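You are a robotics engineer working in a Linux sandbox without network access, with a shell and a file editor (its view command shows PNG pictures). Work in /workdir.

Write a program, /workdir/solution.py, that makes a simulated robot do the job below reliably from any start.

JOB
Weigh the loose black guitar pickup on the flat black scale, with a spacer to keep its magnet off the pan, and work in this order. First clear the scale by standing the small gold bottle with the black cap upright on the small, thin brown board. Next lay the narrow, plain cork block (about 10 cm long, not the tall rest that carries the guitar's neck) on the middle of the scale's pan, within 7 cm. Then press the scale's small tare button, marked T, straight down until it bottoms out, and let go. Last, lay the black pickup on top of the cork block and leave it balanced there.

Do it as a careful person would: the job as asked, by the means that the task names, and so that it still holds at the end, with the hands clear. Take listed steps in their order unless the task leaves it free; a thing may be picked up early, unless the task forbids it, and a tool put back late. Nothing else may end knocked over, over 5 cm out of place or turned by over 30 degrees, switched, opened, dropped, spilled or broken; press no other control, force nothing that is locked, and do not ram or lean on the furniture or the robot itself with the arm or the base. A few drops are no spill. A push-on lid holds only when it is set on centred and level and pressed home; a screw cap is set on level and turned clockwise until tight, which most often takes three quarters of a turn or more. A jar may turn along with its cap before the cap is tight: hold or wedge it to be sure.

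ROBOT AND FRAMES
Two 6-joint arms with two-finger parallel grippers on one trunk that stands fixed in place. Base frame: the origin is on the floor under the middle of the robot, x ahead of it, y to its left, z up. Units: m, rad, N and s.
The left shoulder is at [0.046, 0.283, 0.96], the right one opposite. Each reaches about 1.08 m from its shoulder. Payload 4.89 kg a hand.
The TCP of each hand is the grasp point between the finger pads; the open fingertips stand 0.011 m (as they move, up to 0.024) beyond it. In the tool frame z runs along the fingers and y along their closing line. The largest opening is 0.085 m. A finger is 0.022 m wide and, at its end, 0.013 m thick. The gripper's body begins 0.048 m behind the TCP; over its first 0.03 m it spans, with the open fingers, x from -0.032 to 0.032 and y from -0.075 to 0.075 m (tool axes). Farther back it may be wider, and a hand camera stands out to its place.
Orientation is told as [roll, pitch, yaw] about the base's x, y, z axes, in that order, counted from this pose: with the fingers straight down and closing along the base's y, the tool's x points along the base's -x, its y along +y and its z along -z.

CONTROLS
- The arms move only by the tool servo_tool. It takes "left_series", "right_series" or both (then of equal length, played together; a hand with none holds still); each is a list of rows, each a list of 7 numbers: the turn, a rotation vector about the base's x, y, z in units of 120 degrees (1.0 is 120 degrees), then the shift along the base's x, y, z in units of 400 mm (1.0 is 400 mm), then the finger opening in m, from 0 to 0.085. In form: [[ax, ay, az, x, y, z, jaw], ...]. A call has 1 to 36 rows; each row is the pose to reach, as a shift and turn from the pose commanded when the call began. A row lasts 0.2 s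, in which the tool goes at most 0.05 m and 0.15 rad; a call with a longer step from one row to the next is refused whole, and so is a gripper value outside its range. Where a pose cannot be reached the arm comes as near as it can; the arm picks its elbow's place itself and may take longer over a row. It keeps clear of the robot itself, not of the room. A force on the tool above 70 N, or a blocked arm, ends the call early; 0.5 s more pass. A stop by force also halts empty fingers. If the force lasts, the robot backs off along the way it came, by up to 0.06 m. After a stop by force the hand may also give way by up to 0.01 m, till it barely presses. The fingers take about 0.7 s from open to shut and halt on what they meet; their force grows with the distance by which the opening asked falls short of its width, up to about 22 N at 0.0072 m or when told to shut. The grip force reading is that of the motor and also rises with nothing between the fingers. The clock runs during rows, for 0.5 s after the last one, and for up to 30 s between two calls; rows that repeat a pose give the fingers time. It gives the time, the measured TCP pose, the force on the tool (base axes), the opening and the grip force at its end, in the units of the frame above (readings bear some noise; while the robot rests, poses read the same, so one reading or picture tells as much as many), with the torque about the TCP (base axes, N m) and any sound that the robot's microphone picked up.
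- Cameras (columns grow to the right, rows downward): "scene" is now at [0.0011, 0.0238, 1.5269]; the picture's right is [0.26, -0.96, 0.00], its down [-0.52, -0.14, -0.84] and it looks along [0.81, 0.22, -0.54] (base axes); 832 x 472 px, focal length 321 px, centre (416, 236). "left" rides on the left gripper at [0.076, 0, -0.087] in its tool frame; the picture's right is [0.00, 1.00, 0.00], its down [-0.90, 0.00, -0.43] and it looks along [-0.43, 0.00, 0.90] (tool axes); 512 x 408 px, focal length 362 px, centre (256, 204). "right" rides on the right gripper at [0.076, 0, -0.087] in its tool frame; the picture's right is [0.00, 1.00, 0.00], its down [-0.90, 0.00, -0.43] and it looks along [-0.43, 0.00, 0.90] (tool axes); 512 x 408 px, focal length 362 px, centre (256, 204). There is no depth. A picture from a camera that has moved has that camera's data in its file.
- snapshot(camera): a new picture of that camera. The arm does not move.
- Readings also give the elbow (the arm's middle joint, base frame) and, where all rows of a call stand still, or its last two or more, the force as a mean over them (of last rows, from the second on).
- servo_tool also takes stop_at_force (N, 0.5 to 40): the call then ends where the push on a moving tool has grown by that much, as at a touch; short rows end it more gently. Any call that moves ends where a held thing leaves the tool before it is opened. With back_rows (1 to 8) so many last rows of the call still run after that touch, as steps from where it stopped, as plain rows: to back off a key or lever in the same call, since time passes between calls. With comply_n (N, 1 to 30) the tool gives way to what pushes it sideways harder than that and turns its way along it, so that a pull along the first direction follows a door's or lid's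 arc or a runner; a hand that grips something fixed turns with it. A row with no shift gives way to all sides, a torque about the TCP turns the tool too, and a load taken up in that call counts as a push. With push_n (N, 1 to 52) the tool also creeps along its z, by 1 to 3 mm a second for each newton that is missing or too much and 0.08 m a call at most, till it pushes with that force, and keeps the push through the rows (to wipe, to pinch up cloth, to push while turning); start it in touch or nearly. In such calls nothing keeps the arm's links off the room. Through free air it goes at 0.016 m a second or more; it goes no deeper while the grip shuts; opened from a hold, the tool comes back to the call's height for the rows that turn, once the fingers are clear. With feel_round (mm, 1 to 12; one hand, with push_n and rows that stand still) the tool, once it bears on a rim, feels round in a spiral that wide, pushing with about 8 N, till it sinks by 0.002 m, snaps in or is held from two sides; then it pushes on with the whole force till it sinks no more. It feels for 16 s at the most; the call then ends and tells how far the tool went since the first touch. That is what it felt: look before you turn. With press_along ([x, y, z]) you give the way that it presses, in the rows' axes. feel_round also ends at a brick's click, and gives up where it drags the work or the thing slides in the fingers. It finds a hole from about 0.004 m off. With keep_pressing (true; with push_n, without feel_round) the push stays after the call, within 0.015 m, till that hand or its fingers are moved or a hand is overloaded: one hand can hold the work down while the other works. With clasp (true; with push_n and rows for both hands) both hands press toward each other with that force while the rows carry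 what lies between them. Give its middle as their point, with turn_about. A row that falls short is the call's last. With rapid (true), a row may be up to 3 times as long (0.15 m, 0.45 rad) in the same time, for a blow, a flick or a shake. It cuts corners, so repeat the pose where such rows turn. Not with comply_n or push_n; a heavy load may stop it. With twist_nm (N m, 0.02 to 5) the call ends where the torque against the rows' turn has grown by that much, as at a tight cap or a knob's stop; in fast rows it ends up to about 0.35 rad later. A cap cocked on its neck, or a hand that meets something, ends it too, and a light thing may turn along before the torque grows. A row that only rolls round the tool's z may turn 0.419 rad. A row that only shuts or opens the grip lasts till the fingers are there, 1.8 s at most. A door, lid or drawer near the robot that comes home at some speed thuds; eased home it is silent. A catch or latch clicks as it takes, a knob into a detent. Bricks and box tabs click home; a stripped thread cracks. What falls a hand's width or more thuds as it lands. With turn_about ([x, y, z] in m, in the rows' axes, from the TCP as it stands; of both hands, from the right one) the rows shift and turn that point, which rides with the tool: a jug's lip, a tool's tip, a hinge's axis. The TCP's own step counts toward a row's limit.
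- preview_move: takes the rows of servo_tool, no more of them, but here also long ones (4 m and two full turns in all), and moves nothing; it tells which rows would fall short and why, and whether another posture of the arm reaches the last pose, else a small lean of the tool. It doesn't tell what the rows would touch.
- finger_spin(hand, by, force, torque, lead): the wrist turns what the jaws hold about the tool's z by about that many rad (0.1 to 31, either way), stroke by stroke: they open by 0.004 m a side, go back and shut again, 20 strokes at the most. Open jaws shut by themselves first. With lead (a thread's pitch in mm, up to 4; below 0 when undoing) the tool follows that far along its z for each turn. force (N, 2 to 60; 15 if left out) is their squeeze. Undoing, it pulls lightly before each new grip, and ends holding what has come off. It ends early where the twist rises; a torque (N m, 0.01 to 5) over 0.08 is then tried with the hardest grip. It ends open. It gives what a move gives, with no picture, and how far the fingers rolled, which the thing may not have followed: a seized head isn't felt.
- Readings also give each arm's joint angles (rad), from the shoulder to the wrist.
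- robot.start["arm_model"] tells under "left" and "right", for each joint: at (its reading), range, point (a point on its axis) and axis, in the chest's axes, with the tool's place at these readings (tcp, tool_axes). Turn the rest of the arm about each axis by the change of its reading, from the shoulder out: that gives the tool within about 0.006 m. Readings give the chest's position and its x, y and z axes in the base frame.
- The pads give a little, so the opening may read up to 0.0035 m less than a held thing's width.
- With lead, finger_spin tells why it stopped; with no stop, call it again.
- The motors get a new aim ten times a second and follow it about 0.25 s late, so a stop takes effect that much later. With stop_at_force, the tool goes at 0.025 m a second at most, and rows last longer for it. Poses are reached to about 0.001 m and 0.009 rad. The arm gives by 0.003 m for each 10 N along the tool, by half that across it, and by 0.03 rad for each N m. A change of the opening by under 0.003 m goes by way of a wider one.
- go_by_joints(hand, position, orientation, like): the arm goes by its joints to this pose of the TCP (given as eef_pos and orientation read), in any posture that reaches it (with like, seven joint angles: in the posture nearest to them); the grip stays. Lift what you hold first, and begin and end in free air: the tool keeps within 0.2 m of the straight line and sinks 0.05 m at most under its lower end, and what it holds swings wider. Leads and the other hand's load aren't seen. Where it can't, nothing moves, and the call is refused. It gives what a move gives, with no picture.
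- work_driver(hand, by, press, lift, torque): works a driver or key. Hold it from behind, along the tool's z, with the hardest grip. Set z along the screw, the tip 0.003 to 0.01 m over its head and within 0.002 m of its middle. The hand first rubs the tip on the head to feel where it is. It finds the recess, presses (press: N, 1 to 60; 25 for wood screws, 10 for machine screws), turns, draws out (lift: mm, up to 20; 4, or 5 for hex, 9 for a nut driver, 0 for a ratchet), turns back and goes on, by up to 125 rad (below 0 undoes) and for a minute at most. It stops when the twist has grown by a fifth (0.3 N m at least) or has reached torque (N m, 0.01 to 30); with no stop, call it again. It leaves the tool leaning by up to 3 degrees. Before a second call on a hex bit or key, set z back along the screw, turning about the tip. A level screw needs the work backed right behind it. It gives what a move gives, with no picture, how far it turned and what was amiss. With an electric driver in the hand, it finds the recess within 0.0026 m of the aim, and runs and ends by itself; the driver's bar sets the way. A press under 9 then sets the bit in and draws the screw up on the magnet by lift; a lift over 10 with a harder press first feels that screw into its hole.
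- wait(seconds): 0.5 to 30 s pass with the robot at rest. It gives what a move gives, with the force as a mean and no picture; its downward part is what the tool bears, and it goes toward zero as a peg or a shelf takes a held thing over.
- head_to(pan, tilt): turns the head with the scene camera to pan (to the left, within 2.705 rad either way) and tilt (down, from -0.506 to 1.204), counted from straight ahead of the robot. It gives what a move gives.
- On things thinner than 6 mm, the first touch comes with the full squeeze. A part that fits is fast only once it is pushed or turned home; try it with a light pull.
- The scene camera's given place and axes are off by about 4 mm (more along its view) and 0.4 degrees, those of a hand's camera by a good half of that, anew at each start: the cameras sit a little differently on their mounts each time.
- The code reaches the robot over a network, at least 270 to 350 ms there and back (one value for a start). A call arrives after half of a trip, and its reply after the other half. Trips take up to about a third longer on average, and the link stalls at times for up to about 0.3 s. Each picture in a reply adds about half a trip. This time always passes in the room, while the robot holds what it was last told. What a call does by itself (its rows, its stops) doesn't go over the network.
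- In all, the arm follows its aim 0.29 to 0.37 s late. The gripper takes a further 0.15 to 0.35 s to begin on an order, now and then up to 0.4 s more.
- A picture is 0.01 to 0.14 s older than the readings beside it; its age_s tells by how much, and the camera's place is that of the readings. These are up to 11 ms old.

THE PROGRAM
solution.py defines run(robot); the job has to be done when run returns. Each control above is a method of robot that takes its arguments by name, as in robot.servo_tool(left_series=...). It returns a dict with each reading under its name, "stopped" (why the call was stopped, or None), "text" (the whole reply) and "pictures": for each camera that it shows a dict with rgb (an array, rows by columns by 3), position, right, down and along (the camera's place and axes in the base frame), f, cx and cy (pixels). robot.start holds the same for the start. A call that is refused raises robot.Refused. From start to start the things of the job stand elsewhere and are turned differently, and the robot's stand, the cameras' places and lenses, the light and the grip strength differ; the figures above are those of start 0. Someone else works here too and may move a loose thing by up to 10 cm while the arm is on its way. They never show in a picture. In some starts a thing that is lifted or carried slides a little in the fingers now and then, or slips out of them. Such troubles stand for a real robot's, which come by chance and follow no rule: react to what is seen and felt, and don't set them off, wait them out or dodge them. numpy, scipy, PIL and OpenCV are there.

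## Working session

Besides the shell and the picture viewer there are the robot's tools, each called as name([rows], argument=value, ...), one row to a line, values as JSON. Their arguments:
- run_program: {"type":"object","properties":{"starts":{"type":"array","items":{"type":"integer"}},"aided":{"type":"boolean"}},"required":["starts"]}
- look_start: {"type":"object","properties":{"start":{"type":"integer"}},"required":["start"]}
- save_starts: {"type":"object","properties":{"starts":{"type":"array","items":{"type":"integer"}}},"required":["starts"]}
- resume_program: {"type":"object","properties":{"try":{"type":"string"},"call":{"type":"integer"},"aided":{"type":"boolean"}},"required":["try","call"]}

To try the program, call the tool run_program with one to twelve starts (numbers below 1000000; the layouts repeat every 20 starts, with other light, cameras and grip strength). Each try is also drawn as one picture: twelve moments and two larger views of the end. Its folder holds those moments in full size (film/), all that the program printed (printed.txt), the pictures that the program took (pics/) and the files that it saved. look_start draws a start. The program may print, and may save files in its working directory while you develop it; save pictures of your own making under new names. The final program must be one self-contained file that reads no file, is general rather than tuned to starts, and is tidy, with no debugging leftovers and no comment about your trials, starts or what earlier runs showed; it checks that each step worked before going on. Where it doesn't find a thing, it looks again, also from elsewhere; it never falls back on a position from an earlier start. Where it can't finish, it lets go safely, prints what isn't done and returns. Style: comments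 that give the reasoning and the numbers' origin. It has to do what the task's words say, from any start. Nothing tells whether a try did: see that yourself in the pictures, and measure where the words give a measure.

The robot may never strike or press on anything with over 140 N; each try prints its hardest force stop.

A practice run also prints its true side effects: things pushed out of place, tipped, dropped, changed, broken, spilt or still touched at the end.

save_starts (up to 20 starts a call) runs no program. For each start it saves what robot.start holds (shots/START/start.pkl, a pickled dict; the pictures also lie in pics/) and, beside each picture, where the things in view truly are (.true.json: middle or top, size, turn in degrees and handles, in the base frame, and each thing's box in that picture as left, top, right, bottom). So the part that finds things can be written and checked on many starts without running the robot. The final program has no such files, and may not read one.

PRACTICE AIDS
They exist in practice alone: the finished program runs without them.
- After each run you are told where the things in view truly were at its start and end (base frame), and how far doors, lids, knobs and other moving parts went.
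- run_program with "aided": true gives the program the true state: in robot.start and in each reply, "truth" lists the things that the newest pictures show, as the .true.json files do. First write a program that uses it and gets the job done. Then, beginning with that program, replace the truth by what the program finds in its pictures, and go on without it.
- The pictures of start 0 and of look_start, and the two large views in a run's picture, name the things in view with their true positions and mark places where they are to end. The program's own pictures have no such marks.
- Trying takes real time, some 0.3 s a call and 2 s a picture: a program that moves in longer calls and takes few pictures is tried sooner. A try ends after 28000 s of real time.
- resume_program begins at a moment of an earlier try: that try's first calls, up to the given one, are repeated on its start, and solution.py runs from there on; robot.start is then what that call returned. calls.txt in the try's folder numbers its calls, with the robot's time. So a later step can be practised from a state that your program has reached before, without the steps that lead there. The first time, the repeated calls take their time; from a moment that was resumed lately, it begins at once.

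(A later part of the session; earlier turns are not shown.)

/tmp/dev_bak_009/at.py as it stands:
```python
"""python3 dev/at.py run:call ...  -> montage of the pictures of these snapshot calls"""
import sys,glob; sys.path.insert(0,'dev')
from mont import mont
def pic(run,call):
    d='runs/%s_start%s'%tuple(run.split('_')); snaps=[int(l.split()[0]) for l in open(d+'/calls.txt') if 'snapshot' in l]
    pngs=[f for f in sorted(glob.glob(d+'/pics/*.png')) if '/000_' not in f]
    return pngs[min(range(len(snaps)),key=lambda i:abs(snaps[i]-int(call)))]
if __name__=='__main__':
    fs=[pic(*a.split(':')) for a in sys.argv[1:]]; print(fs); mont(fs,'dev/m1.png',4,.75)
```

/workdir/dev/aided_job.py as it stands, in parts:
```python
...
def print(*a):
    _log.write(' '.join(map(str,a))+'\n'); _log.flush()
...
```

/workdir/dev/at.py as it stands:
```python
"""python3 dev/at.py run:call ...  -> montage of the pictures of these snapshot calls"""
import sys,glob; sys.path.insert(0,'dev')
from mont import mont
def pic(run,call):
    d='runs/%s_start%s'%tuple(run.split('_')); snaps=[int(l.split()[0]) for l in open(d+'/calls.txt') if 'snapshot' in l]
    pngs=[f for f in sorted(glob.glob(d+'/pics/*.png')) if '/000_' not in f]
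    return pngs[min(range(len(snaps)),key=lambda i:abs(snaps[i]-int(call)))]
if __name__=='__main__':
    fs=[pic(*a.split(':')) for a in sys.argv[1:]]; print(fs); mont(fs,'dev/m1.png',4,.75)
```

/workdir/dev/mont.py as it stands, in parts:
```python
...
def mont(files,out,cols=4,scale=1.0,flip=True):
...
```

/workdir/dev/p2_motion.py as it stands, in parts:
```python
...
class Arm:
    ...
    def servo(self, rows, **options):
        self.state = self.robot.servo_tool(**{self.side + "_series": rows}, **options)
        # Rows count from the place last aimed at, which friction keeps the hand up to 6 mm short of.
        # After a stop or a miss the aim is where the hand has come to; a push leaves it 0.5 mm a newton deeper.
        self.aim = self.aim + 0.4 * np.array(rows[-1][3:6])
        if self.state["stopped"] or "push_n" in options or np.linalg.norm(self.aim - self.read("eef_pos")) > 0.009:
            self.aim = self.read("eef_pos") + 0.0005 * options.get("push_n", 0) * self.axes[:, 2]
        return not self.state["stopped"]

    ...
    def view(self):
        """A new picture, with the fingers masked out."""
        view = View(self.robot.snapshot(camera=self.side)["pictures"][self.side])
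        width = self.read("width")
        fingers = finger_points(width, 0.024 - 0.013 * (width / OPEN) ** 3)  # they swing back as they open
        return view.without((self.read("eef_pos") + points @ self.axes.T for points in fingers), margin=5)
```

View /workdir/dev/m1.png

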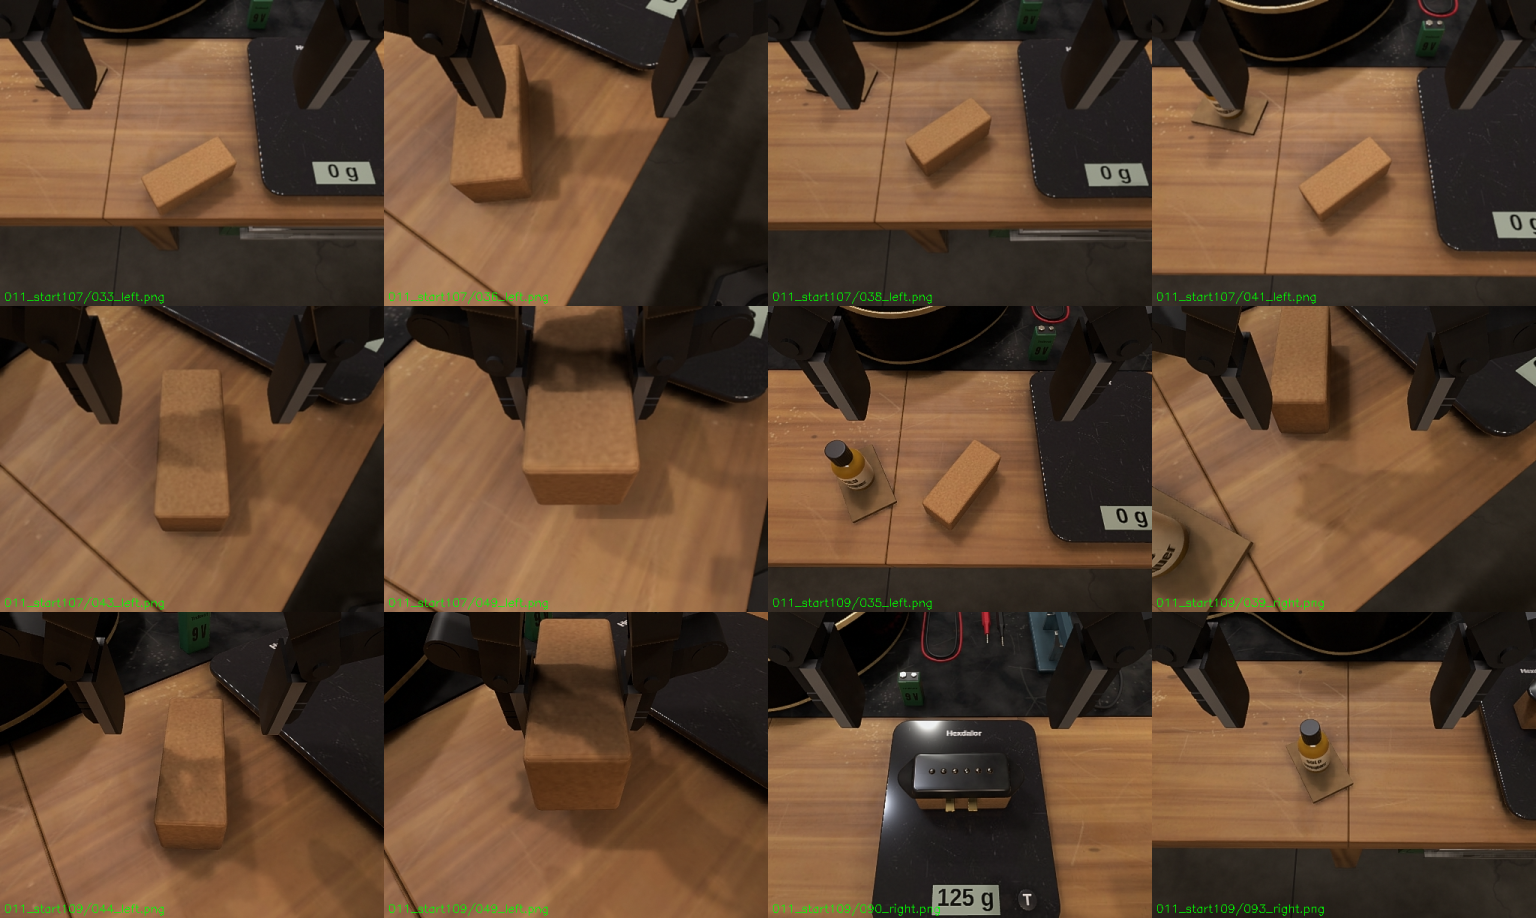

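run_program(starts=[110,111,112,113,114,115,116,117,118,119], aided=false)

```text
start 110: the program ran to its end; ended at 189 s after 77 calls; force stops 0; side effects: none; picture: runs/012_start110/film.png
truly, at the start (base frame, m): gold touch-up bottle middle [0.828, -0.05, 0.909], turned -90.0 degrees; fibreboard offcut middle [0.73, 0.465, 0.863], turned -129.0 degrees; cork block middle [0.761, 0.114, 0.879], turned 179.0 degrees; parts scale pan top [0.828, -0.05, 0.878], turned -90.0 degrees; parts scale tare button middle [0.724, -0.105, 0.879], slid to -0.0 (shut 0.0, open 0.002); black spare pickup middle [0.782, -0.467, 0.87], turned -11.0 degrees; gold touch-up bottle cap middle [0.828, -0.05, 0.94], turned -90.0 degrees; parts scale middle [0.81, -0.05, 0.869], turned -90.0 degrees
truly, at the end (base frame, m): gold touch-up bottle middle [0.732, 0.467, 0.897], turned -83.0 degrees; fibreboard offcut middle [0.73, 0.465, 0.863], turned -129.0 degrees; cork block middle [0.834, -0.049, 0.897], turned -90.0 degrees; parts scale pan top [0.828, -0.05, 0.878], turned -90.0 degrees; black spare pickup middle [0.831, -0.049, 0.926], turned -90.0 degrees; gold touch-up bottle cap middle [0.732, 0.467, 0.928], turned -83.0 degrees
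truly, parts that move: parts scale tare button slides from 0 (shut) to 2 (open) mm: -0 at the start, -0 to 2 on the way, -0 at the end; pickup selector switch turns from -22 (shut) to 22 (open) degrees: -0 at the start, -0 to -0 on the way, -0 at the end; bass thumbwheel turns from 0 (shut) to 360 (open) degrees: 0 at the start, 0 to 0 on the way, 0 at the end; tailpiece turns from 0 (shut) to 110 (open) degrees: -0 at the start, -0 to -0 on the way, -0 at the end; top tool chest drawer slides from 0 (shut) to 375 (open) mm: 0 at the start, 0 to 0 on the way, 0 at the end; second tool chest drawer slides from 0 (shut) to 375 (open) mm: 0 at the start, 0 to 0 on the way, 0 at the end; spare pot's shaft turns from 0 (shut) to 300 (open) degrees: 0 at the start, 0 to 0 on the way, 0 at the end; third tool chest drawer slides from 0 (shut) to 375 (open) mm: 0 at the start, 0 to 0 on the way, 0 at the end
Done: bottle on the board, cork on the pan, scale tared, pickup on the cork.

start 111: the program ran to its end; ended at 151 s after 67 calls; force stops 0; side effects: none; picture: runs/012_start111/film.png
truly, at the start (base frame, m): gold touch-up bottle middle [0.728, -0.05, 0.909], turned -90.0 degrees; fibreboard offcut middle [0.679, 0.424, 0.863], turned -47.0 degrees; cork block middle [0.694, 0.196, 0.879], turned -57.0 degrees; parts scale pan top [0.728, -0.05, 0.878], turned -90.0 degrees; parts scale tare button middle [0.624, -0.105, 0.879], slid to -0.0 (shut 0.0, open 0.002); black spare pickup middle [0.623, -0.484, 0.87], turned -57.0 degrees; gold touch-up bottle cap middle [0.728, -0.05, 0.94], turned -90.0 degrees; parts scale middle [0.71, -0.05, 0.869], turned -90.0 degrees
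truly, at the end (base frame, m): gold touch-up bottle middle [0.678, 0.425, 0.897], turned -90.0 degrees; fibreboard offcut middle [0.679, 0.424, 0.863], turned -47.0 degrees; cork block middle [0.725, -0.052, 0.897], turned -90.0 degrees; parts scale pan top [0.728, -0.05, 0.878], turned -90.0 degrees; black spare pickup middle [0.719, -0.051, 0.926], turned -89.0 degrees; gold touch-up bottle cap middle [0.678, 0.425, 0.928], turned -90.0 degrees
truly, parts that move: parts scale tare button slides from 0 (shut) to 2 (open) mm: -0 at the start, -0 to 2 on the way, -0 at the end; pickup selector switch turns from -22 (shut) to 22 (open) degrees: -0 at the start, -0 to -0 on the way, -0 at the end; bass thumbwheel turns from 0 (shut) to 360 (open) degrees: 0 at the start, 0 to 0 on the way, 0 at the end; tailpiece turns from 0 (shut) to 110 (open) degrees: -0 at the start, -0 to -0 on the way, -0 at the end; top tool chest drawer slides from 0 (shut) to 375 (open) mm: 0 at the start, 0 to 0 on the way, 0 at the end; second tool chest drawer slides from 0 (shut) to 375 (open) mm: 0 at the start, 0 to 0 on the way, 0 at the end; heat dial turns from 0 (shut) to 180 (open) degrees: 0 at the start, 0 to 0 on the way, 0 at the end
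Done: bottle on the board, cork on the pan, scale tared, pickup on the cork.

start 112: the program ran to its end; ended at 159 s after 67 calls; force stops 0; side effects: none; picture: runs/012_start112/film.png
truly, at the start (base frame, m): gold touch-up bottle middle [0.778, 0.0, 0.909], turned -90.0 degrees; fibreboard offcut middle [0.821, 0.492, 0.863], turned -6.0 degrees; cork block middle [0.829, 0.345, 0.879], turned 83.0 degrees; parts scale pan top [0.778, 0.0, 0.878], turned -90.0 degrees; parts scale tare button middle [0.674, -0.055, 0.879], slid to -0.0 (shut 0.0, open 0.002); black spare pickup middle [0.758, -0.146, 0.87], turned 6.0 degrees; gold touch-up bottle cap middle [0.778, 0.0, 0.94], turned -90.0 degrees; parts scale middle [0.76, 0.0, 0.869], turned -90.0 degrees
truly, at the end (base frame, m): gold touch-up bottle middle [0.822, 0.489, 0.897], turned -80.0 degrees; fibreboard offcut middle [0.821, 0.492, 0.863], turned -6.0 degrees; cork block middle [0.781, -0.004, 0.897], turned 90.0 degrees; parts scale pan top [0.778, 0.0, 0.878], turned -90.0 degrees; parts scale tare button middle [0.674, -0.055, 0.879], slid to -0.0 (shut 0.0, open 0.002); black spare pickup middle [0.78, -0.005, 0.926], turned 91.0 degrees; gold touch-up bottle cap middle [0.822, 0.489, 0.928], turned -80.0 degrees
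truly, parts that move: parts scale tare button slides from 0 (shut) to 2 (open) mm: -0 at the start, -0 to 2 on the way, -0 at the end; pickup selector switch turns from -22 (shut) to 22 (open) degrees: -0 at the start, -0 to -0 on the way, -0 at the end; bass thumbwheel turns from 0 (shut) to 360 (open) degrees: 0 at the start, 0 to 0 on the way, 0 at the end; tailpiece turns from 0 (shut) to 110 (open) degrees: -0 at the start, -0 to -0 on the way, -0 at the end; top tool chest drawer slides from 0 (shut) to 375 (open) mm: 0 at the start, 0 to 0 on the way, 0 at the end; second tool chest drawer slides from 0 (shut) to 375 (open) mm: 0 at the start, 0 to 0 on the way, 0 at the end; third tool chest drawer slides from 0 (shut) to 375 (open) mm: 0 at the start, 0 to 0 on the way, 0 at the end
Done: bottle on the board, cork on the pan, scale tared, pickup on the cork.

start 113: the program ran to its end; ended at 174 s after 73 calls; force stops 0; side effects: none; picture: runs/012_start113/film.png
truly, at the start (base frame, m): gold touch-up bottle middle [0.778, 0.0, 0.909], turned -90.0 degrees; fibreboard offcut middle [0.731, 0.391, 0.863], turned 64.0 degrees; cork block middle [0.845, 0.158, 0.879], turned -82.0 degrees; parts scale pan top [0.778, 0.0, 0.878], turned -90.0 degrees; parts scale tare button middle [0.674, -0.055, 0.879], slid to -0.0 (shut 0.0, open 0.002); black spare pickup middle [0.675, -0.467, 0.87], turned 19.0 degrees; gold touch-up bottle cap middle [0.778, 0.0, 0.94], turned -90.0 degrees; parts scale middle [0.76, 0.0, 0.869], turned -90.0 degrees; green battery middle [0.91, 0.065, 0.887], turned -90.0 degrees
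truly, at the end (base frame, m): gold touch-up bottle middle [0.732, 0.39, 0.897], turned -88.0 degrees; fibreboard offcut middle [0.731, 0.391, 0.863], turned 64.0 degrees; cork block middle [0.779, -0.002, 0.897], turned -89.0 degrees; parts scale pan top [0.778, 0.0, 0.878], turned -90.0 degrees; parts scale tare button middle [0.674, -0.055, 0.879], slid to -0.0 (shut 0.0, open 0.002); black spare pickup middle [0.782, 0.004, 0.926], turned 92.0 degrees; gold touch-up bottle cap middle [0.732, 0.39, 0.928], turned -88.0 degrees
truly, parts that move: parts scale tare button slides from 0 (shut) to 2 (open) mm: -0 at the start, -0 to 2 on the way, -0 at the end; pickup selector switch turns from -22 (shut) to 22 (open) degrees: -0 at the start, -0 to -0 on the way, -0 at the end; bass thumbwheel turns from 0 (shut) to 360 (open) degrees: 0 at the start, 0 to 0 on the way, 0 at the end; tailpiece turns from 0 (shut) to 110 (open) degrees: -0 at the start, -0 to -0 on the way, -0 at the end; top tool chest drawer slides from 0 (shut) to 375 (open) mm: 0 at the start, 0 to 0 on the way, 0 at the end; neck volume knob turns from 0 (shut) to 300 (open) degrees: 0 at the start, 0 to 0 on the way, 0 at the end; neck tone knob turns from 0 (shut) to 300 (open) degrees: 0 at the start, 0 to 0 on the way, 0 at the end; second tool chest drawer slides from 0 (shut) to 375 (open) mm: 0 at the start, 0 to 0 on the way, 0 at the end
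Done: bottle on the board, cork on the pan, scale tared, pickup on the cork.

start 114: the program ran to its end; ended at 156 s after 67 calls; force stops 0; side effects: none; picture: runs/012_start114/film.png
truly, at the start (base frame, m): gold touch-up bottle middle [0.828, -0.05, 0.909], turned -90.0 degrees; fibreboard offcut middle [0.807, 0.359, 0.863], turned -137.0 degrees; cork block middle [0.845, 0.137, 0.879], turned -13.0 degrees; parts scale pan top [0.828, -0.05, 0.878], turned -90.0 degrees; parts scale tare button middle [0.724, -0.105, 0.879], slid to -0.0 (shut 0.0, open 0.002); black spare pickup middle [0.837, -0.477, 0.87], turned 0.0 degrees; gold touch-up bottle cap middle [0.828, -0.05, 0.94], turned -90.0 degrees
truly, at the end (base frame, m): gold touch-up bottle middle [0.809, 0.358, 0.897], turned -90.0 degrees; fibreboard offcut middle [0.807, 0.359, 0.863], turned -137.0 degrees; cork block middle [0.824, -0.05, 0.897], turned -90.0 degrees; parts scale pan top [0.828, -0.05, 0.878], turned -90.0 degrees; parts scale tare button middle [0.724, -0.105, 0.879], slid to -0.0 (shut 0.0, open 0.002); black spare pickup middle [0.825, -0.047, 0.926], turned 91.0 degrees; gold touch-up bottle cap middle [0.809, 0.358, 0.928], turned -90.0 degrees
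truly, parts that move: parts scale tare button slides from 0 (shut) to 2 (open) mm: -0 at the start, -0 to 2 on the way, -0 at the end; pickup selector switch turns from -22 (shut) to 22 (open) degrees: -0 at the start, -0 to -0 on the way, -0 at the end; bass thumbwheel turns from 0 (shut) to 360 (open) degrees: 0 at the start, 0 to 0 on the way, 0 at the end; tailpiece turns from 0 (shut) to 110 (open) degrees: -0 at the start, -0 to -0 on the way, -0 at the end; top tool chest drawer slides from 0 (shut) to 375 (open) mm: 0 at the start, 0 to 0 on the way, 0 at the end; neck volume knob turns from 0 (shut) to 300 (open) degrees: 0 at the start, 0 to 0 on the way, 0 at the end; second tool chest drawer slides from 0 (shut) to 375 (open) mm: 0 at the start, 0 to 0 on the way, 0 at the end; soldering station switch turns from -20 (shut) to 20 (open) degrees: -20 at the start, -20 to -20 on the way, -20 at the end
Done: bottle on the board, cork on the pan, scale tared, pickup on the cork.

start 115: the program ran to its end; ended at 166 s after 69 calls; force stops 0; side effects: none; picture: runs/012_start115/film.png
truly, at the start (base frame, m): gold touch-up bottle middle [0.728, -0.05, 0.909], turned -90.0 degrees; fibreboard offcut middle [0.735, 0.259, 0.863], turned -140.0 degrees; cork block middle [0.657, 0.126, 0.879], turned -88.0 degrees; parts scale pan top [0.728, -0.05, 0.878], turned -90.0 degrees; parts scale tare button middle [0.624, -0.105, 0.879], slid to -0.0 (shut 0.0, open 0.002); black spare pickup middle [0.756, -0.458, 0.87], turned 45.0 degrees; gold touch-up bottle cap middle [0.728, -0.05, 0.94], turned -90.0 degrees; parts scale middle [0.71, -0.05, 0.869], turned -90.0 degrees; green battery middle [0.86, 0.015, 0.887], turned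 -90.0 degrees
truly, at the end (base frame, m): gold touch-up bottle middle [0.737, 0.258, 0.897], turned -78.0 degrees; fibreboard offcut middle [0.735, 0.259, 0.863], turned -140.0 degrees; cork block middle [0.726, -0.049, 0.897], turned -89.0 degrees; parts scale pan top [0.728, -0.05, 0.878], turned -90.0 degrees; black spare pickup middle [0.731, -0.051, 0.926], turned 92.0 degrees; gold touch-up bottle cap middle [0.737, 0.258, 0.928], turned -78.0 degrees
truly, parts that move: parts scale tare button slides from 0 (shut) to 2 (open) mm: -0 at the start, -0 to 2 on the way, -0 at the end; pickup selector switch turns from -22 (shut) to 22 (open) degrees: -0 at the start, -0 to -0 on the way, -0 at the end; bass thumbwheel turns from 0 (shut) to 360 (open) degrees: 0 at the start, 0 to 0 on the way, 0 at the end; tailpiece turns from 0 (shut) to 110 (open) degrees: -0 at the start, -0 to -0 on the way, -0 at the end; top tool chest drawer slides from 0 (shut) to 375 (open) mm: 0 at the start, 0 to 0 on the way, 0 at the end; neck volume knob turns from 0 (shut) to 300 (open) degrees: 0 at the start, 0 to 0 on the way, 0 at the end; second tool chest drawer slides from 0 (shut) to 375 (open) mm: 0 at the start, 0 to 0 on the way, 0 at the end; heat dial turns from 0 (shut) to 180 (open) degrees: 0 at the start, 0 to 0 on the way, 0 at the end
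Done: bottle on the board, cork on the pan, scale tared, pickup on the cork.

start 116: the program ran to its end; ended at 158 s after 67 calls; force stops 0; side effects: none; picture: runs/012_start116/film.png
truly, at the start (base frame, m): gold touch-up bottle middle [0.728, -0.05, 0.909], turned -90.0 degrees; fibreboard offcut middle [0.745, 0.277, 0.863], turned 113.0 degrees; cork block middle [0.689, 0.127, 0.879], turned -68.0 degrees; parts scale pan top [0.728, -0.05, 0.878], turned -90.0 degrees; parts scale tare button middle [0.624, -0.105, 0.879], slid to -0.0 (shut 0.0, open 0.002); black spare pickup middle [0.744, -0.409, 0.87], turned 85.0 degrees; gold touch-up bottle cap middle [0.728, -0.05, 0.94], turned -90.0 degrees; parts scale middle [0.71, -0.05, 0.869], turned -90.0 degrees
truly, at the end (base frame, m): gold touch-up bottle middle [0.746, 0.274, 0.897], turned -76.0 degrees; fibreboard offcut middle [0.745, 0.277, 0.863], turned 113.0 degrees; cork block middle [0.728, -0.048, 0.897], turned -90.0 degrees; parts scale pan top [0.728, -0.05, 0.878], turned -90.0 degrees; parts scale tare button middle [0.624, -0.105, 0.879], slid to -0.0 (shut 0.0, open 0.002); black spare pickup middle [0.734, -0.045, 0.926], turned 92.0 degrees; gold touch-up bottle cap middle [0.746, 0.274, 0.928], turned -76.0 degrees
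truly, parts that move: parts scale tare button slides from 0 (shut) to 2 (open) mm: -0 at the start, -0 to 2 on the way, -0 at the end; pickup selector switch turns from -22 (shut) to 22 (open) degrees: -0 at the start, -0 to -0 on the way, -0 at the end; bass thumbwheel turns from 0 (shut) to 360 (open) degrees: 0 at the start, 0 to 0 on the way, 0 at the end; tailpiece turns from 0 (shut) to 110 (open) degrees: -0 at the start, -0 to -0 on the way, -0 at the end; top tool chest drawer slides from 0 (shut) to 375 (open) mm: 0 at the start, 0 to 0 on the way, 0 at the end; neck volume knob turns from 0 (shut) to 300 (open) degrees: 0 at the start, 0 to 0 on the way, 0 at the end; neck tone knob turns from 0 (shut) to 300 (open) degrees: 0 at the start, 0 to 0 on the way, 0 at the end; second tool chest drawer slides from 0 (shut) to 375 (open) mm: 0 at the start, 0 to 0 on the way, 0 at the end
Done: bottle on the board, cork on the pan, scale tared, pickup on the cork.

start 117: the program ran to its end; ended at 165 s after 67 calls; force stops 0; side effects: none; picture: runs/012_start117/film.png
truly, at the start (base frame, m): gold touch-up bottle middle [0.728, 0.0, 0.909], turned -90.0 degrees; fibreboard offcut middle [0.755, 0.548, 0.863], turned -52.0 degrees; cork block middle [0.631, 0.261, 0.879], turned 141.0 degrees; parts scale pan top [0.728, 0.0, 0.878], turned -90.0 degrees; parts scale tare button middle [0.624, -0.055, 0.879], slid to -0.0 (shut 0.0, open 0.002); black spare pickup middle [0.705, -0.444, 0.87], turned -112.0 degrees; gold touch-up bottle cap middle [0.728, 0.0, 0.94], turned -90.0 degrees; parts scale middle [0.71, 0.0, 0.869], turned -90.0 degrees
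truly, at the end (base frame, m): gold touch-up bottle middle [0.758, 0.548, 0.897], turned -77.0 degrees; fibreboard offcut middle [0.755, 0.548, 0.863], turned -52.0 degrees; cork block middle [0.73, 0.002, 0.897], turned 90.0 degrees; parts scale pan top [0.728, 0.0, 0.878], turned -90.0 degrees; black spare pickup middle [0.727, -0.002, 0.926], turned -90.0 degrees; gold touch-up bottle cap middle [0.758, 0.548, 0.928], turned -77.0 degrees
truly, parts that move: parts scale tare button slides from 0 (shut) to 2 (open) mm: -0 at the start, -0 to 2 on the way, -0 at the end; pickup selector switch turns from -22 (shut) to 22 (open) degrees: -0 at the start, -0 to -0 on the way, -0 at the end; bass thumbwheel turns from 0 (shut) to 360 (open) degrees: 0 at the start, 0 to 0 on the way, 0 at the end; tailpiece turns from 0 (shut) to 110 (open) degrees: -0 at the start, -0 to -0 on the way, -0 at the end; top tool chest drawer slides from 0 (shut) to 375 (open) mm: 0 at the start, 0 to 0 on the way, 0 at the end; neck volume knob turns from 0 (shut) to 300 (open) degrees: 0 at the start, 0 to 0 on the way, 0 at the end; second tool chest drawer slides from 0 (shut) to 375 (open) mm: 0 at the start, 0 to 0 on the way, 0 at the end; heat dial turns from 0 (shut) to 180 (open) degrees: 0 at the start, 0 to 0 on the way, 0 at the end
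Done: bottle on the board, cork on the pan, scale tared, pickup on the cork.

start 118: the program ran to its end; ended at 158 s after 67 calls; force stops 0; side effects: none; picture: runs/012_start118/film.png
truly, at the start (base frame, m): gold touch-up bottle middle [0.728, -0.05, 0.909], turned -90.0 degrees; fibreboard offcut middle [0.668, 0.292, 0.863], turned 14.0 degrees; cork block middle [0.729, 0.4, 0.879], turned -155.0 degrees; parts scale pan top [0.728, -0.05, 0.878], turned -90.0 degrees; parts scale tare button middle [0.624, -0.105, 0.879], slid to -0.0 (shut 0.0, open 0.002); black spare pickup middle [0.612, -0.478, 0.87], turned -107.0 degrees; gold touch-up bottle cap middle [0.728, -0.05, 0.94], turned -90.0 degrees; parts scale middle [0.71, -0.05, 0.869], turned -90.0 degrees
truly, at the end (base frame, m): gold touch-up bottle middle [0.667, 0.291, 0.897], turned -87.0 degrees; fibreboard offcut middle [0.668, 0.292, 0.863], turned 14.0 degrees; cork block middle [0.727, -0.048, 0.897], turned -90.0 degrees; parts scale pan top [0.728, -0.05, 0.878], turned -90.0 degrees; parts scale tare button middle [0.624, -0.105, 0.879], slid to -0.0 (shut 0.0, open 0.002); black spare pickup middle [0.716, -0.046, 0.926], turned -89.0 degrees; gold touch-up bottle cap middle [0.667, 0.291, 0.928], turned -87.0 degrees
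truly, parts that move: parts scale tare button slides from 0 (shut) to 2 (open) mm: -0 at the start, -0 to 2 on the way, -0 at the end; pickup selector switch turns from -22 (shut) to 22 (open) degrees: -0 at the start, -0 to -0 on the way, -0 at the end; bass thumbwheel turns from 0 (shut) to 360 (open) degrees: 0 at the start, 0 to 0 on the way, 0 at the end; tailpiece turns from 0 (shut) to 110 (open) degrees: -0 at the start, -0 to -0 on the way, -0 at the end; top tool chest drawer slides from 0 (shut) to 375 (open) mm: 0 at the start, 0 to 0 on the way, 0 at the end; neck volume knob turns from 0 (shut) to 300 (open) degrees: 0 at the start, 0 to 0 on the way, 0 at the end; second tool chest drawer slides from 0 (shut) to 375 (open) mm: 0 at the start, 0 to 0 on the way, 0 at the end; third tool chest drawer slides from 0 (shut) to 375 (open) mm: 0 at the start, 0 to 0 on the way, 0 at the end
Done: bottle on the board, cork on the pan, scale tared, pickup on the cork.

start 119: the program ran to its end; ended at 161 s after 67 calls; force stops 0; side effects: none; picture: runs/012_start119/film.png
truly, at the start (base frame, m): gold touch-up bottle middle [0.778, -0.05, 0.909], turned -90.0 degrees; fibreboard offcut middle [0.739, 0.472, 0.863], turned 101.0 degrees; cork block middle [0.683, 0.218, 0.879], turned 136.0 degrees; parts scale pan top [0.778, -0.05, 0.878], turned -90.0 degrees; parts scale tare button middle [0.674, -0.105, 0.879], slid to -0.0 (shut 0.0, open 0.002); black spare pickup middle [0.703, -0.488, 0.87], turned 7.0 degrees; gold touch-up bottle cap middle [0.778, -0.05, 0.94], turned -90.0 degrees; parts scale middle [0.76, -0.05, 0.869], turned -90.0 degrees
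truly, at the end (base frame, m): gold touch-up bottle middle [0.741, 0.469, 0.897], turned -79.0 degrees; fibreboard offcut middle [0.739, 0.472, 0.863], turned 101.0 degrees; cork block middle [0.78, -0.051, 0.897], turned 90.0 degrees; parts scale pan top [0.778, -0.05, 0.878], turned -90.0 degrees; black spare pickup middle [0.779, -0.054, 0.926], turned 90.0 degrees; gold touch-up bottle cap middle [0.741, 0.469, 0.928], turned -79.0 degrees
truly, parts that move: parts scale tare button slides from 0 (shut) to 2 (open) mm: -0 at the start, -0 to 2 on the way, -0 at the end; pickup selector switch turns from -22 (shut) to 22 (open) degrees: -0 at the start, -0 to -0 on the way, -0 at the end; bass thumbwheel turns from 0 (shut) to 360 (open) degrees: 0 at the start, 0 to 0 on the way, 0 at the end; tailpiece turns from 0 (shut) to 110 (open) degrees: -0 at the start, -0 to -0 on the way, -0 at the end; top tool chest drawer slides from 0 (shut) to 375 (open) mm: 0 at the start, 0 to 0 on the way, 0 at the end; second tool chest drawer slides from 0 (shut) to 375 (open) mm: 0 at the start, 0 to 0 on the way, 0 at the end; heat dial turns from 0 (shut) to 180 (open) degrees: 0 at the start, 0 to 0 on the way, 0 at the end; third tool chest drawer slides from 0 (shut) to 375 (open) mm: 0 at the start, 0 to 0 on the way, 0 at the end
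Done: bottle on the board, cork on the pan, scale tared, pickup on the cork.
```

```bash
cd /workdir; paste <(cut -d' ' -f1,2,4 runs/012_start111/calls.txt) <(cut -d' ' -f1,2,4 runs/012_start110/calls.txt) <(cut -d' ' -f1,2,4 runs/012_start113/calls.txt) <(cut -d' ' -f1,2,4 runs/012_start115/calls.txt) | sed 's/servo_tool/./g; s/snapshot/SNAP/g' | column -t -s$'\t'; cat dev/mont.py
```

```text
import sys,glob,cv2,numpy as np,os
def mont(files,out,cols=4,scale=1.0,flip=True):
    ims=[]
    for f in files:
        im=cv2.imread(f)
        if 'scene' in f: im=cv2.resize(im,(512,290)); im=np.vstack([im,np.zeros((118,512,3),np.uint8)])
        elif flip and im.shape[:2]==(408,512): im=im[::-1,::-1].copy()
        cv2.putText(im,'/'.join(f.split('/')[-3::2]),(5,400),0,.5,(0,255,0),1)
        ims.append(cv2.resize(im,None,fx=scale,fy=scale,interpolation=cv2.INTER_AREA))
    while len(ims)%cols: ims.append(np.zeros_like(ims[0]))
    cv2.imwrite(out,np.vstack([np.hstack(ims[i:i+cols]) for i in range(0,len(ims),cols)]))
if __name__=='__main__':
    mont(sys.argv[4:],sys.argv[1],int(sys.argv[2]),float(sys.argv[3]))bash: column: command not found
```

```bash
cd /workdir; paste <(cut -d' ' -f1,2,4 runs/012_start111/calls.txt) <(cut -d' ' -f1,2,4 runs/012_start110/calls.txt) <(cut -d' ' -f1,2,4 runs/012_start113/calls.txt) <(cut -d' ' -f1,2,4 runs/012_start115/calls.txt) | sed 's/servo_tool/./g; s/snapshot/SNAP/g'
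```

```text
1 2.6 .	1 2.9 .	1 2.7 .	1 2.9 .
2 5.0 .	2 5.4 .	2 5.1 .	2 5.3 .
3 5.3 SNAP	3 5.8 SNAP	3 5.4 SNAP	3 5.6 SNAP
4 11.2 .	4 12.3 .	4 11.6 .	4 11.4 .
5 11.6 SNAP	5 12.8 SNAP	5 11.9 SNAP	5 11.8 SNAP
6 15.5 .	6 17.9 .	6 17.1 .	6 15.3 .
7 17.8 .	7 20.7 .	7 19.7 .	7 17.7 .
8 18.1 SNAP	8 21.1 SNAP	8 20.1 SNAP	8 18.1 SNAP
9 22.4 .	9 27.0 .	9 25.9 .	9 22.3 .
10 22.7 SNAP	10 27.4 SNAP	10 26.3 SNAP	10 22.6 SNAP
11 26.0 .	11 31.2 .	11 29.9 .	11 25.6 .
12 26.3 SNAP	12 31.6 SNAP	12 30.2 SNAP	12 26.0 SNAP
13 31.0 .	13 36.2 .	13 35.0 .	13 30.8 .
14 33.2 .	14 38.2 .	14 37.6 .	14 32.8 .
15 40.4 .	15 46.0 .	15 43.4 .	15 37.4 .
16 40.6 SNAP	16 46.5 SNAP	16 43.7 SNAP	16 37.8 SNAP
17 43.0 .	17 49.0 .	17 46.4 .	17 40.5 .
18 45.3 .	18 51.2 .	18 48.7 .	18 42.8 .
19 47.0 .	19 53.1 .	19 50.5 .	19 44.5 .
20 48.8 .	20 55.0 .	20 52.2 .	20 46.3 .
21 50.8 .	21 57.1 .	21 54.2 .	21 48.3 .
22 52.7 .	22 59.1 .	22 56.2 .	22 50.1 .
23 53.0 SNAP	23 59.5 SNAP	23 56.6 SNAP	23 50.5 SNAP
24 56.0 .	24 63.5 .	24 60.1 .	24 53.9 .
25 56.3 SNAP	25 63.9 SNAP	25 60.4 SNAP	25 54.2 SNAP
26 60.6 .	26 68.5 .	26 65.6 .	26 60.0 .
27 60.9 SNAP	27 73.8 .	27 65.9 SNAP	27 65.0 .
28 64.5 .	28 74.2 SNAP	28 70.1 .	28 65.4 SNAP
29 66.5 .	29 77.8 .	29 70.4 SNAP	29 69.2 .
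30 69.4 .	30 79.9 .	30 73.2 .	30 71.2 .
31 69.6 SNAP	31 82.3 .	31 73.5 SNAP	31 73.3 .
32 73.0 .	32 82.7 SNAP	32 78.9 .	32 73.7 SNAP
33 75.2 .	33 87.1 .	33 79.2 SNAP	33 77.3 .
34 76.8 .	34 89.4 .	34 82.7 .	34 79.5 .
35 78.5 .	35 91.4 .	35 84.7 .	35 81.3 .
36 80.5 .	36 93.2 .	36 87.6 .	36 83.1 .
37 84.2 .	37 95.3 .	37 87.9 SNAP	37 85.2 .
38 84.5 SNAP	38 99.3 .	38 91.4 .	38 89.2 .
39 86.7 .	39 99.8 SNAP	39 93.6 .	39 89.5 SNAP
40 87.0 SNAP	40 102.3 .	40 95.2 .	40 92.3 .
41 89.8 .	41 102.7 SNAP	41 97.0 .	41 92.7 SNAP
42 92.2 .	42 105.8 .	42 99.0 .	42 96.0 .
43 95.7 .	43 108.3 .	43 102.8 .	43 98.2 .
44 97.9 .	44 111.9 .	44 103.1 SNAP	44 101.8 .
45 99.6 .	45 114.2 .	45 105.6 .	45 104.1 .
46 101.6 .	46 116.0 .	46 105.9 SNAP	46 105.9 .
47 101.9 SNAP	47 118.1 .	47 108.8 .	47 107.9 .
48 106.6 .	48 118.5 SNAP	48 111.2 .	48 108.2 SNAP
49 108.6 .	49 123.0 .	49 114.8 .	49 113.8 .
50 109.1 SNAP	50 123.4 SNAP	50 117.0 .	50 114.2 SNAP
51 113.4 .	51 126.8 .	51 118.8 .	51 119.4 .
52 113.7 SNAP	52 127.3 SNAP	52 120.7 .	52 119.8 SNAP
53 116.4 .	53 130.0 .	53 121.1 SNAP	53 123.4 .
54 119.0 .	54 132.1 .	54 126.4 .	54 123.8 SNAP
55 125.0 .	55 136.7 .	55 128.7 .	55 126.6 .
56 125.3 SNAP	56 138.7 .	56 129.0 SNAP	56 129.2 .
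57 128.4 .	57 142.7 .	57 132.9 .	57 135.9 .
58 130.6 .	58 143.1 SNAP	58 133.2 SNAP	58 136.3 SNAP
59 132.3 .	59 146.2 .	59 136.1 .	59 139.5 .
60 134.1 .	60 146.6 SNAP	60 138.1 .	60 141.9 .
61 136.1 .	61 151.9 .	61 144.5 .	61 143.7 .
62 139.8 .	62 152.3 SNAP	62 144.8 SNAP	62 145.5 .
63 140.1 SNAP	63 155.1 .	63 148.0 .	63 147.5 .
64 144.7 .	64 157.3 .	64 150.2 .	64 151.3 .
65 146.9 .	65 160.4 .	65 151.9 .	65 151.8 SNAP
66 147.2 SNAP	66 160.8 SNAP	66 153.7 .	66 157.5 .
67 151.1 .	67 164.1 .	67 155.7 .	67 160.6 .
	68 166.4 .	68 159.5 .	68 161.0 SNAP
	69 168.2 .	69 159.8 SNAP	69 166.2 .
	70 170.3 .	70 165.5 .	
	71 172.3 .	71 168.2 .	
	72 176.2 .	72 168.6 SNAP	
	73 176.5 SNAP	73 174.0 .	
	74 182.3 .		
	75 184.8 .		
	76 185.2 SNAP		
	77 188.7 .		
```

```bash
cd /workdir; python3 dev/at.py 012_110:25 012_110:28 012_110:48 012_110:50 012_110:52 012_110:58 012_110:60 012_110:62 012_113:25 012_113:27 012_113:29 012_113:33 012_115:25 012_115:28 012_115:50 012_115:52
```

```text
['runs/012_start110/pics/033_left.png', 'runs/012_start110/pics/038_right.png', 'runs/012_start110/pics/064_right.png', 'runs/012_start110/pics/067_right.png', 'runs/012_start110/pics/070_right.png', 'runs/012_start110/pics/077_right.png', 'runs/012_start110/pics/080_right.png', 'runs/012_start110/pics/082_right.png', 'runs/012_start113/pics/034_left.png', 'runs/012_start113/pics/037_left.png', 'runs/012_start113/pics/039_left.png', 'runs/012_start113/pics/045_left.png', 'runs/012_start115/pics/033_left.png', 'runs/012_start115/pics/037_right.png', 'runs/012_start115/pics/068_right.png', 'runs/012_start115/pics/070_right.png']
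```

View /workdir/dev/m1.png

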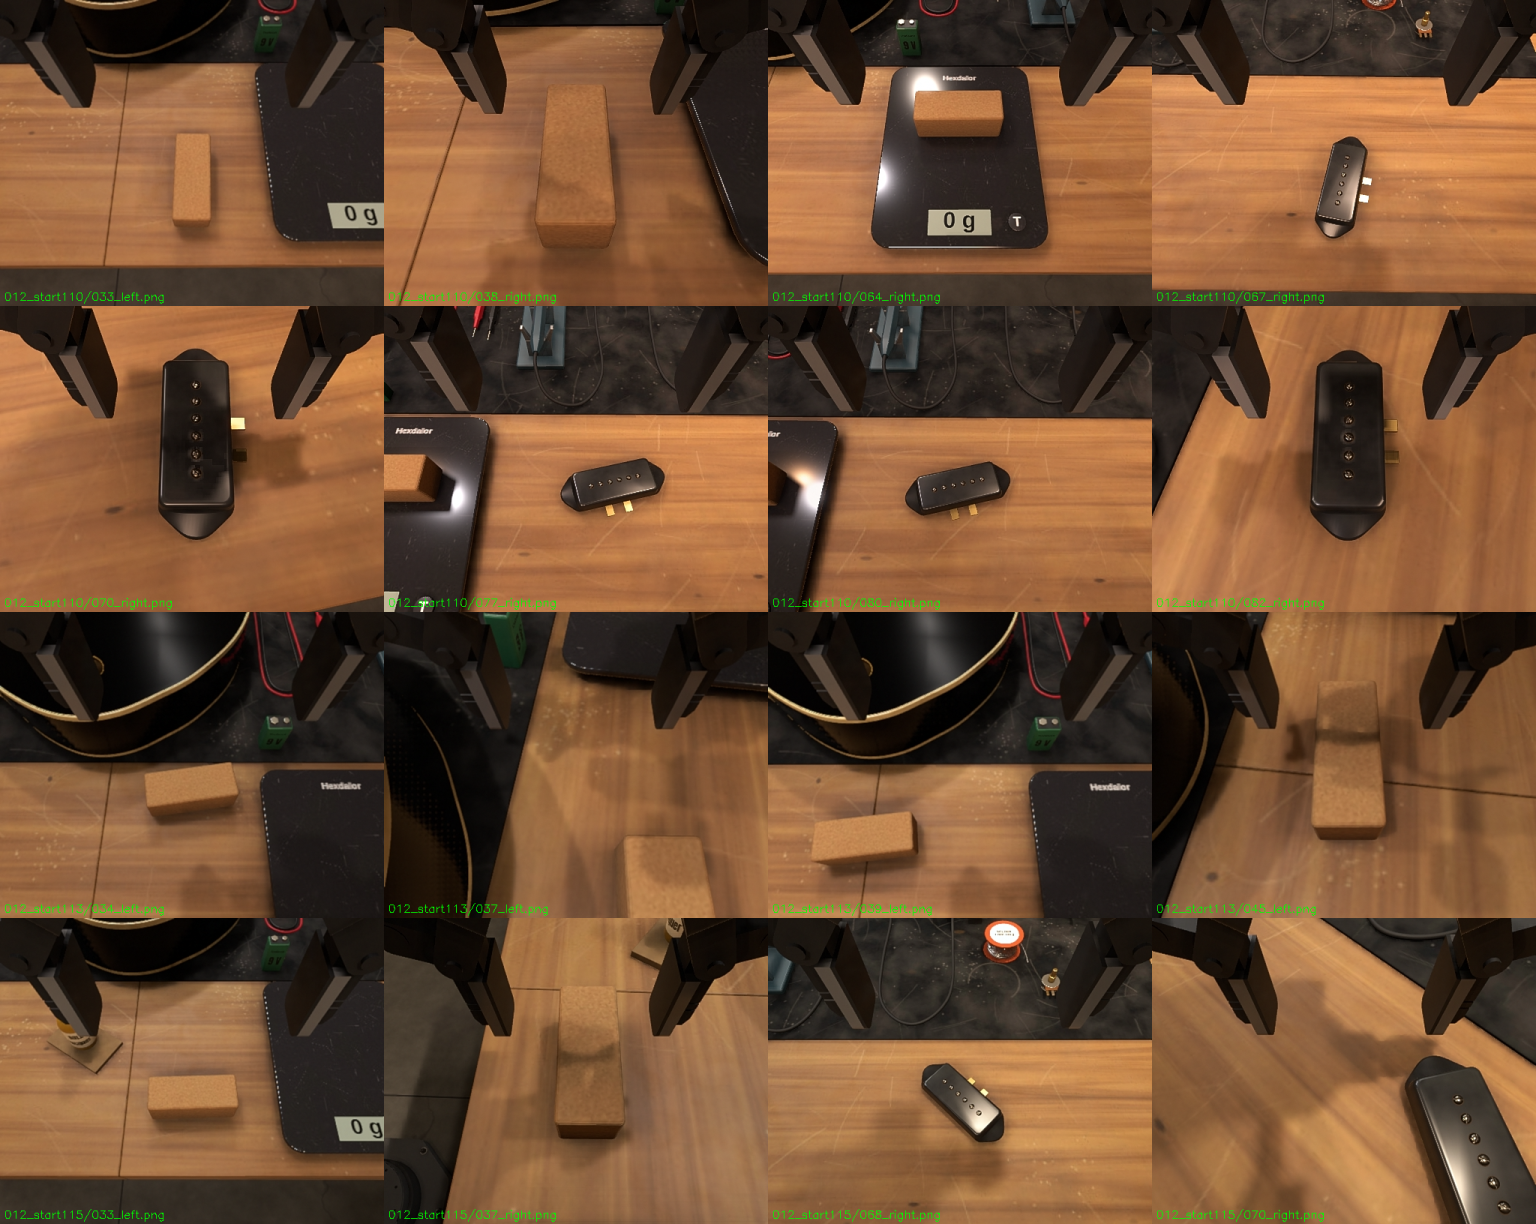

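```bash
cd /workdir; python3 - <<'E'
import sys,glob; sys.path.insert(0,'dev')
from mont import mont
fs=[]
for d in sorted(glob.glob('runs/01[12]_start*')):
    p=sorted(glob.glob(d+'/pics/*.png')); fs.append(p[-2])
mont(fs,'dev/m1.png',5,.62)
E
```

```text
(no output)
```

View /workdir/dev/m1.png

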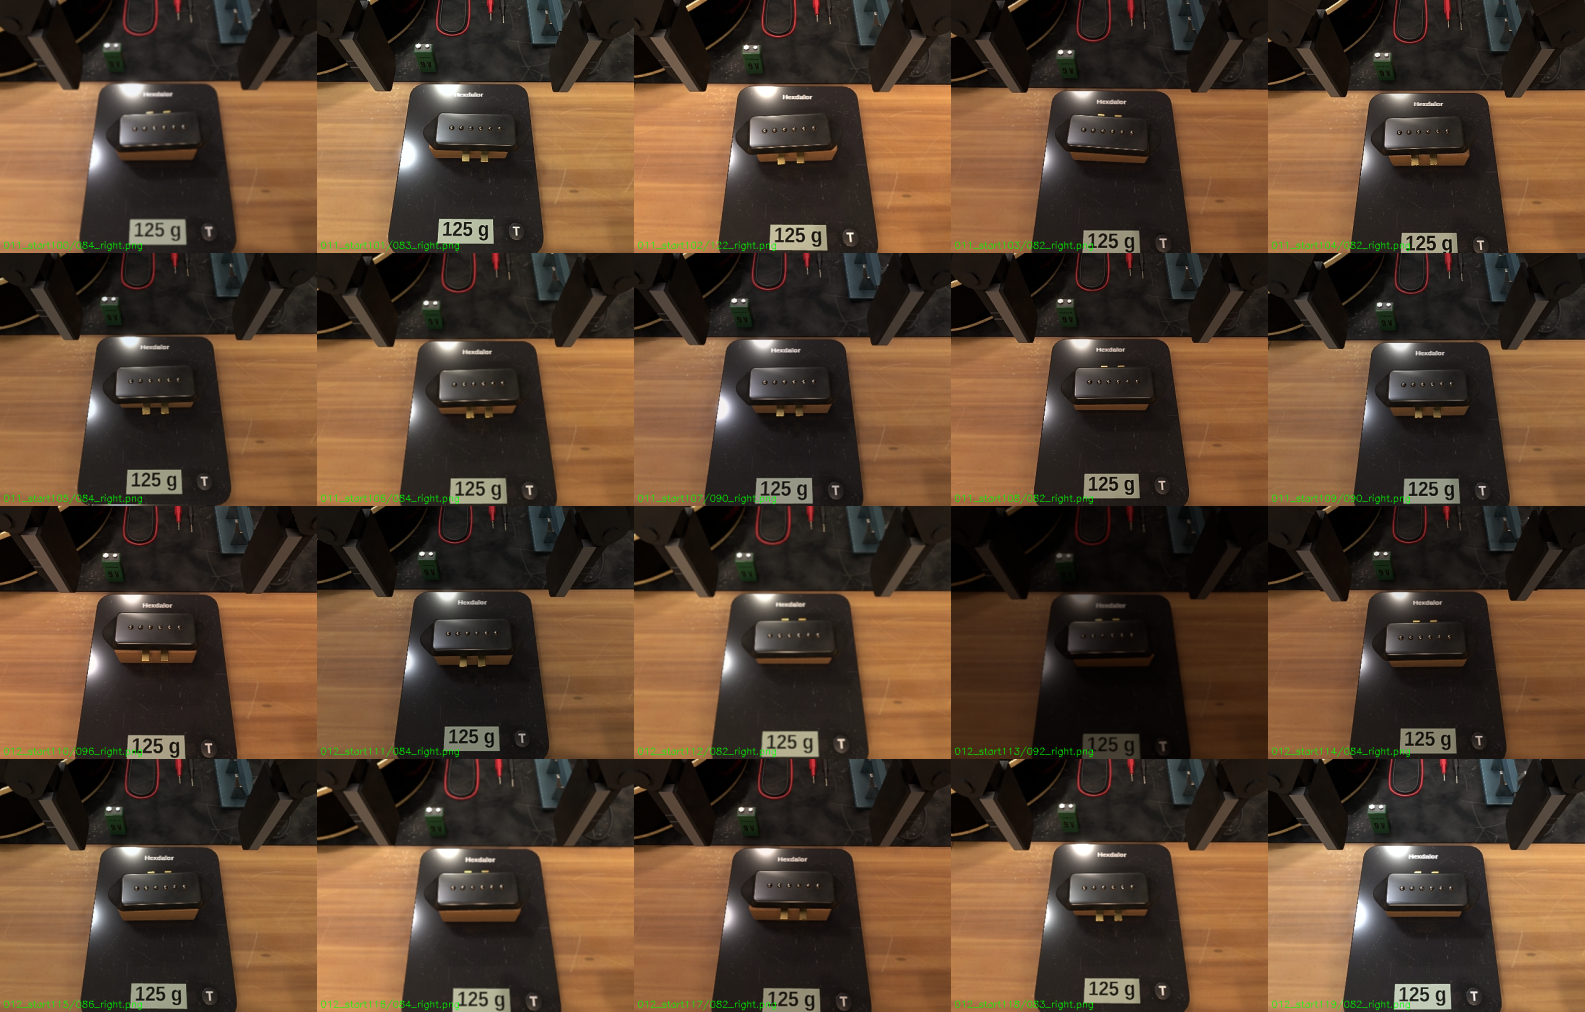

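```bash
cd /workdir; python3 - <<'E'
import sys,glob,cv2; sys.path.insert(0,'dev')
from mont import mont
p=[f for f in sorted(glob.glob('runs/012_start113/pics/*.png')) if '/000_' not in f]
print([(f[-13:],int(cv2.imread(f).mean())) for f in p])
mont(p,'dev/m1.png',5,.62)
# other runs: strong changes of brightness
for d in sorted(glob.glob('runs/*_start*')):
    p=[f for f in sorted(glob.glob(d+'/pics/*.png')) if '/000_' not in f and 'scene' not in f]
    m=[int(cv2.imread(f)[::8,::8].mean()) for f in p]
    if m and min(m)<30: print(d,m)
E
```

```text
[('004_right.png', 22), ('007_right.png', 31), ('/011_left.png', 68), ('/014_left.png', 58), ('/016_left.png', 56), ('/022_left.png', 82), ('/031_left.png', 79), ('/034_left.png', 52), ('/037_left.png', 58), ('/039_left.png', 59), ('/042_left.png', 72), ('/045_left.png', 73), ('/050_left.png', 84), ('/060_left.png', 68), ('/062_left.png', 72), ('/071_left.png', 63), ('076_right.png', 30), ('078_right.png', 26), ('084_right.png', 24), ('092_right.png', 23), ('/096_left.png', 86)]
runs/012_start113 [22, 31, 67, 59, 57, 83, 79, 52, 58, 59, 72, 74, 85, 68, 72, 63, 30, 26, 24, 23, 86]
```

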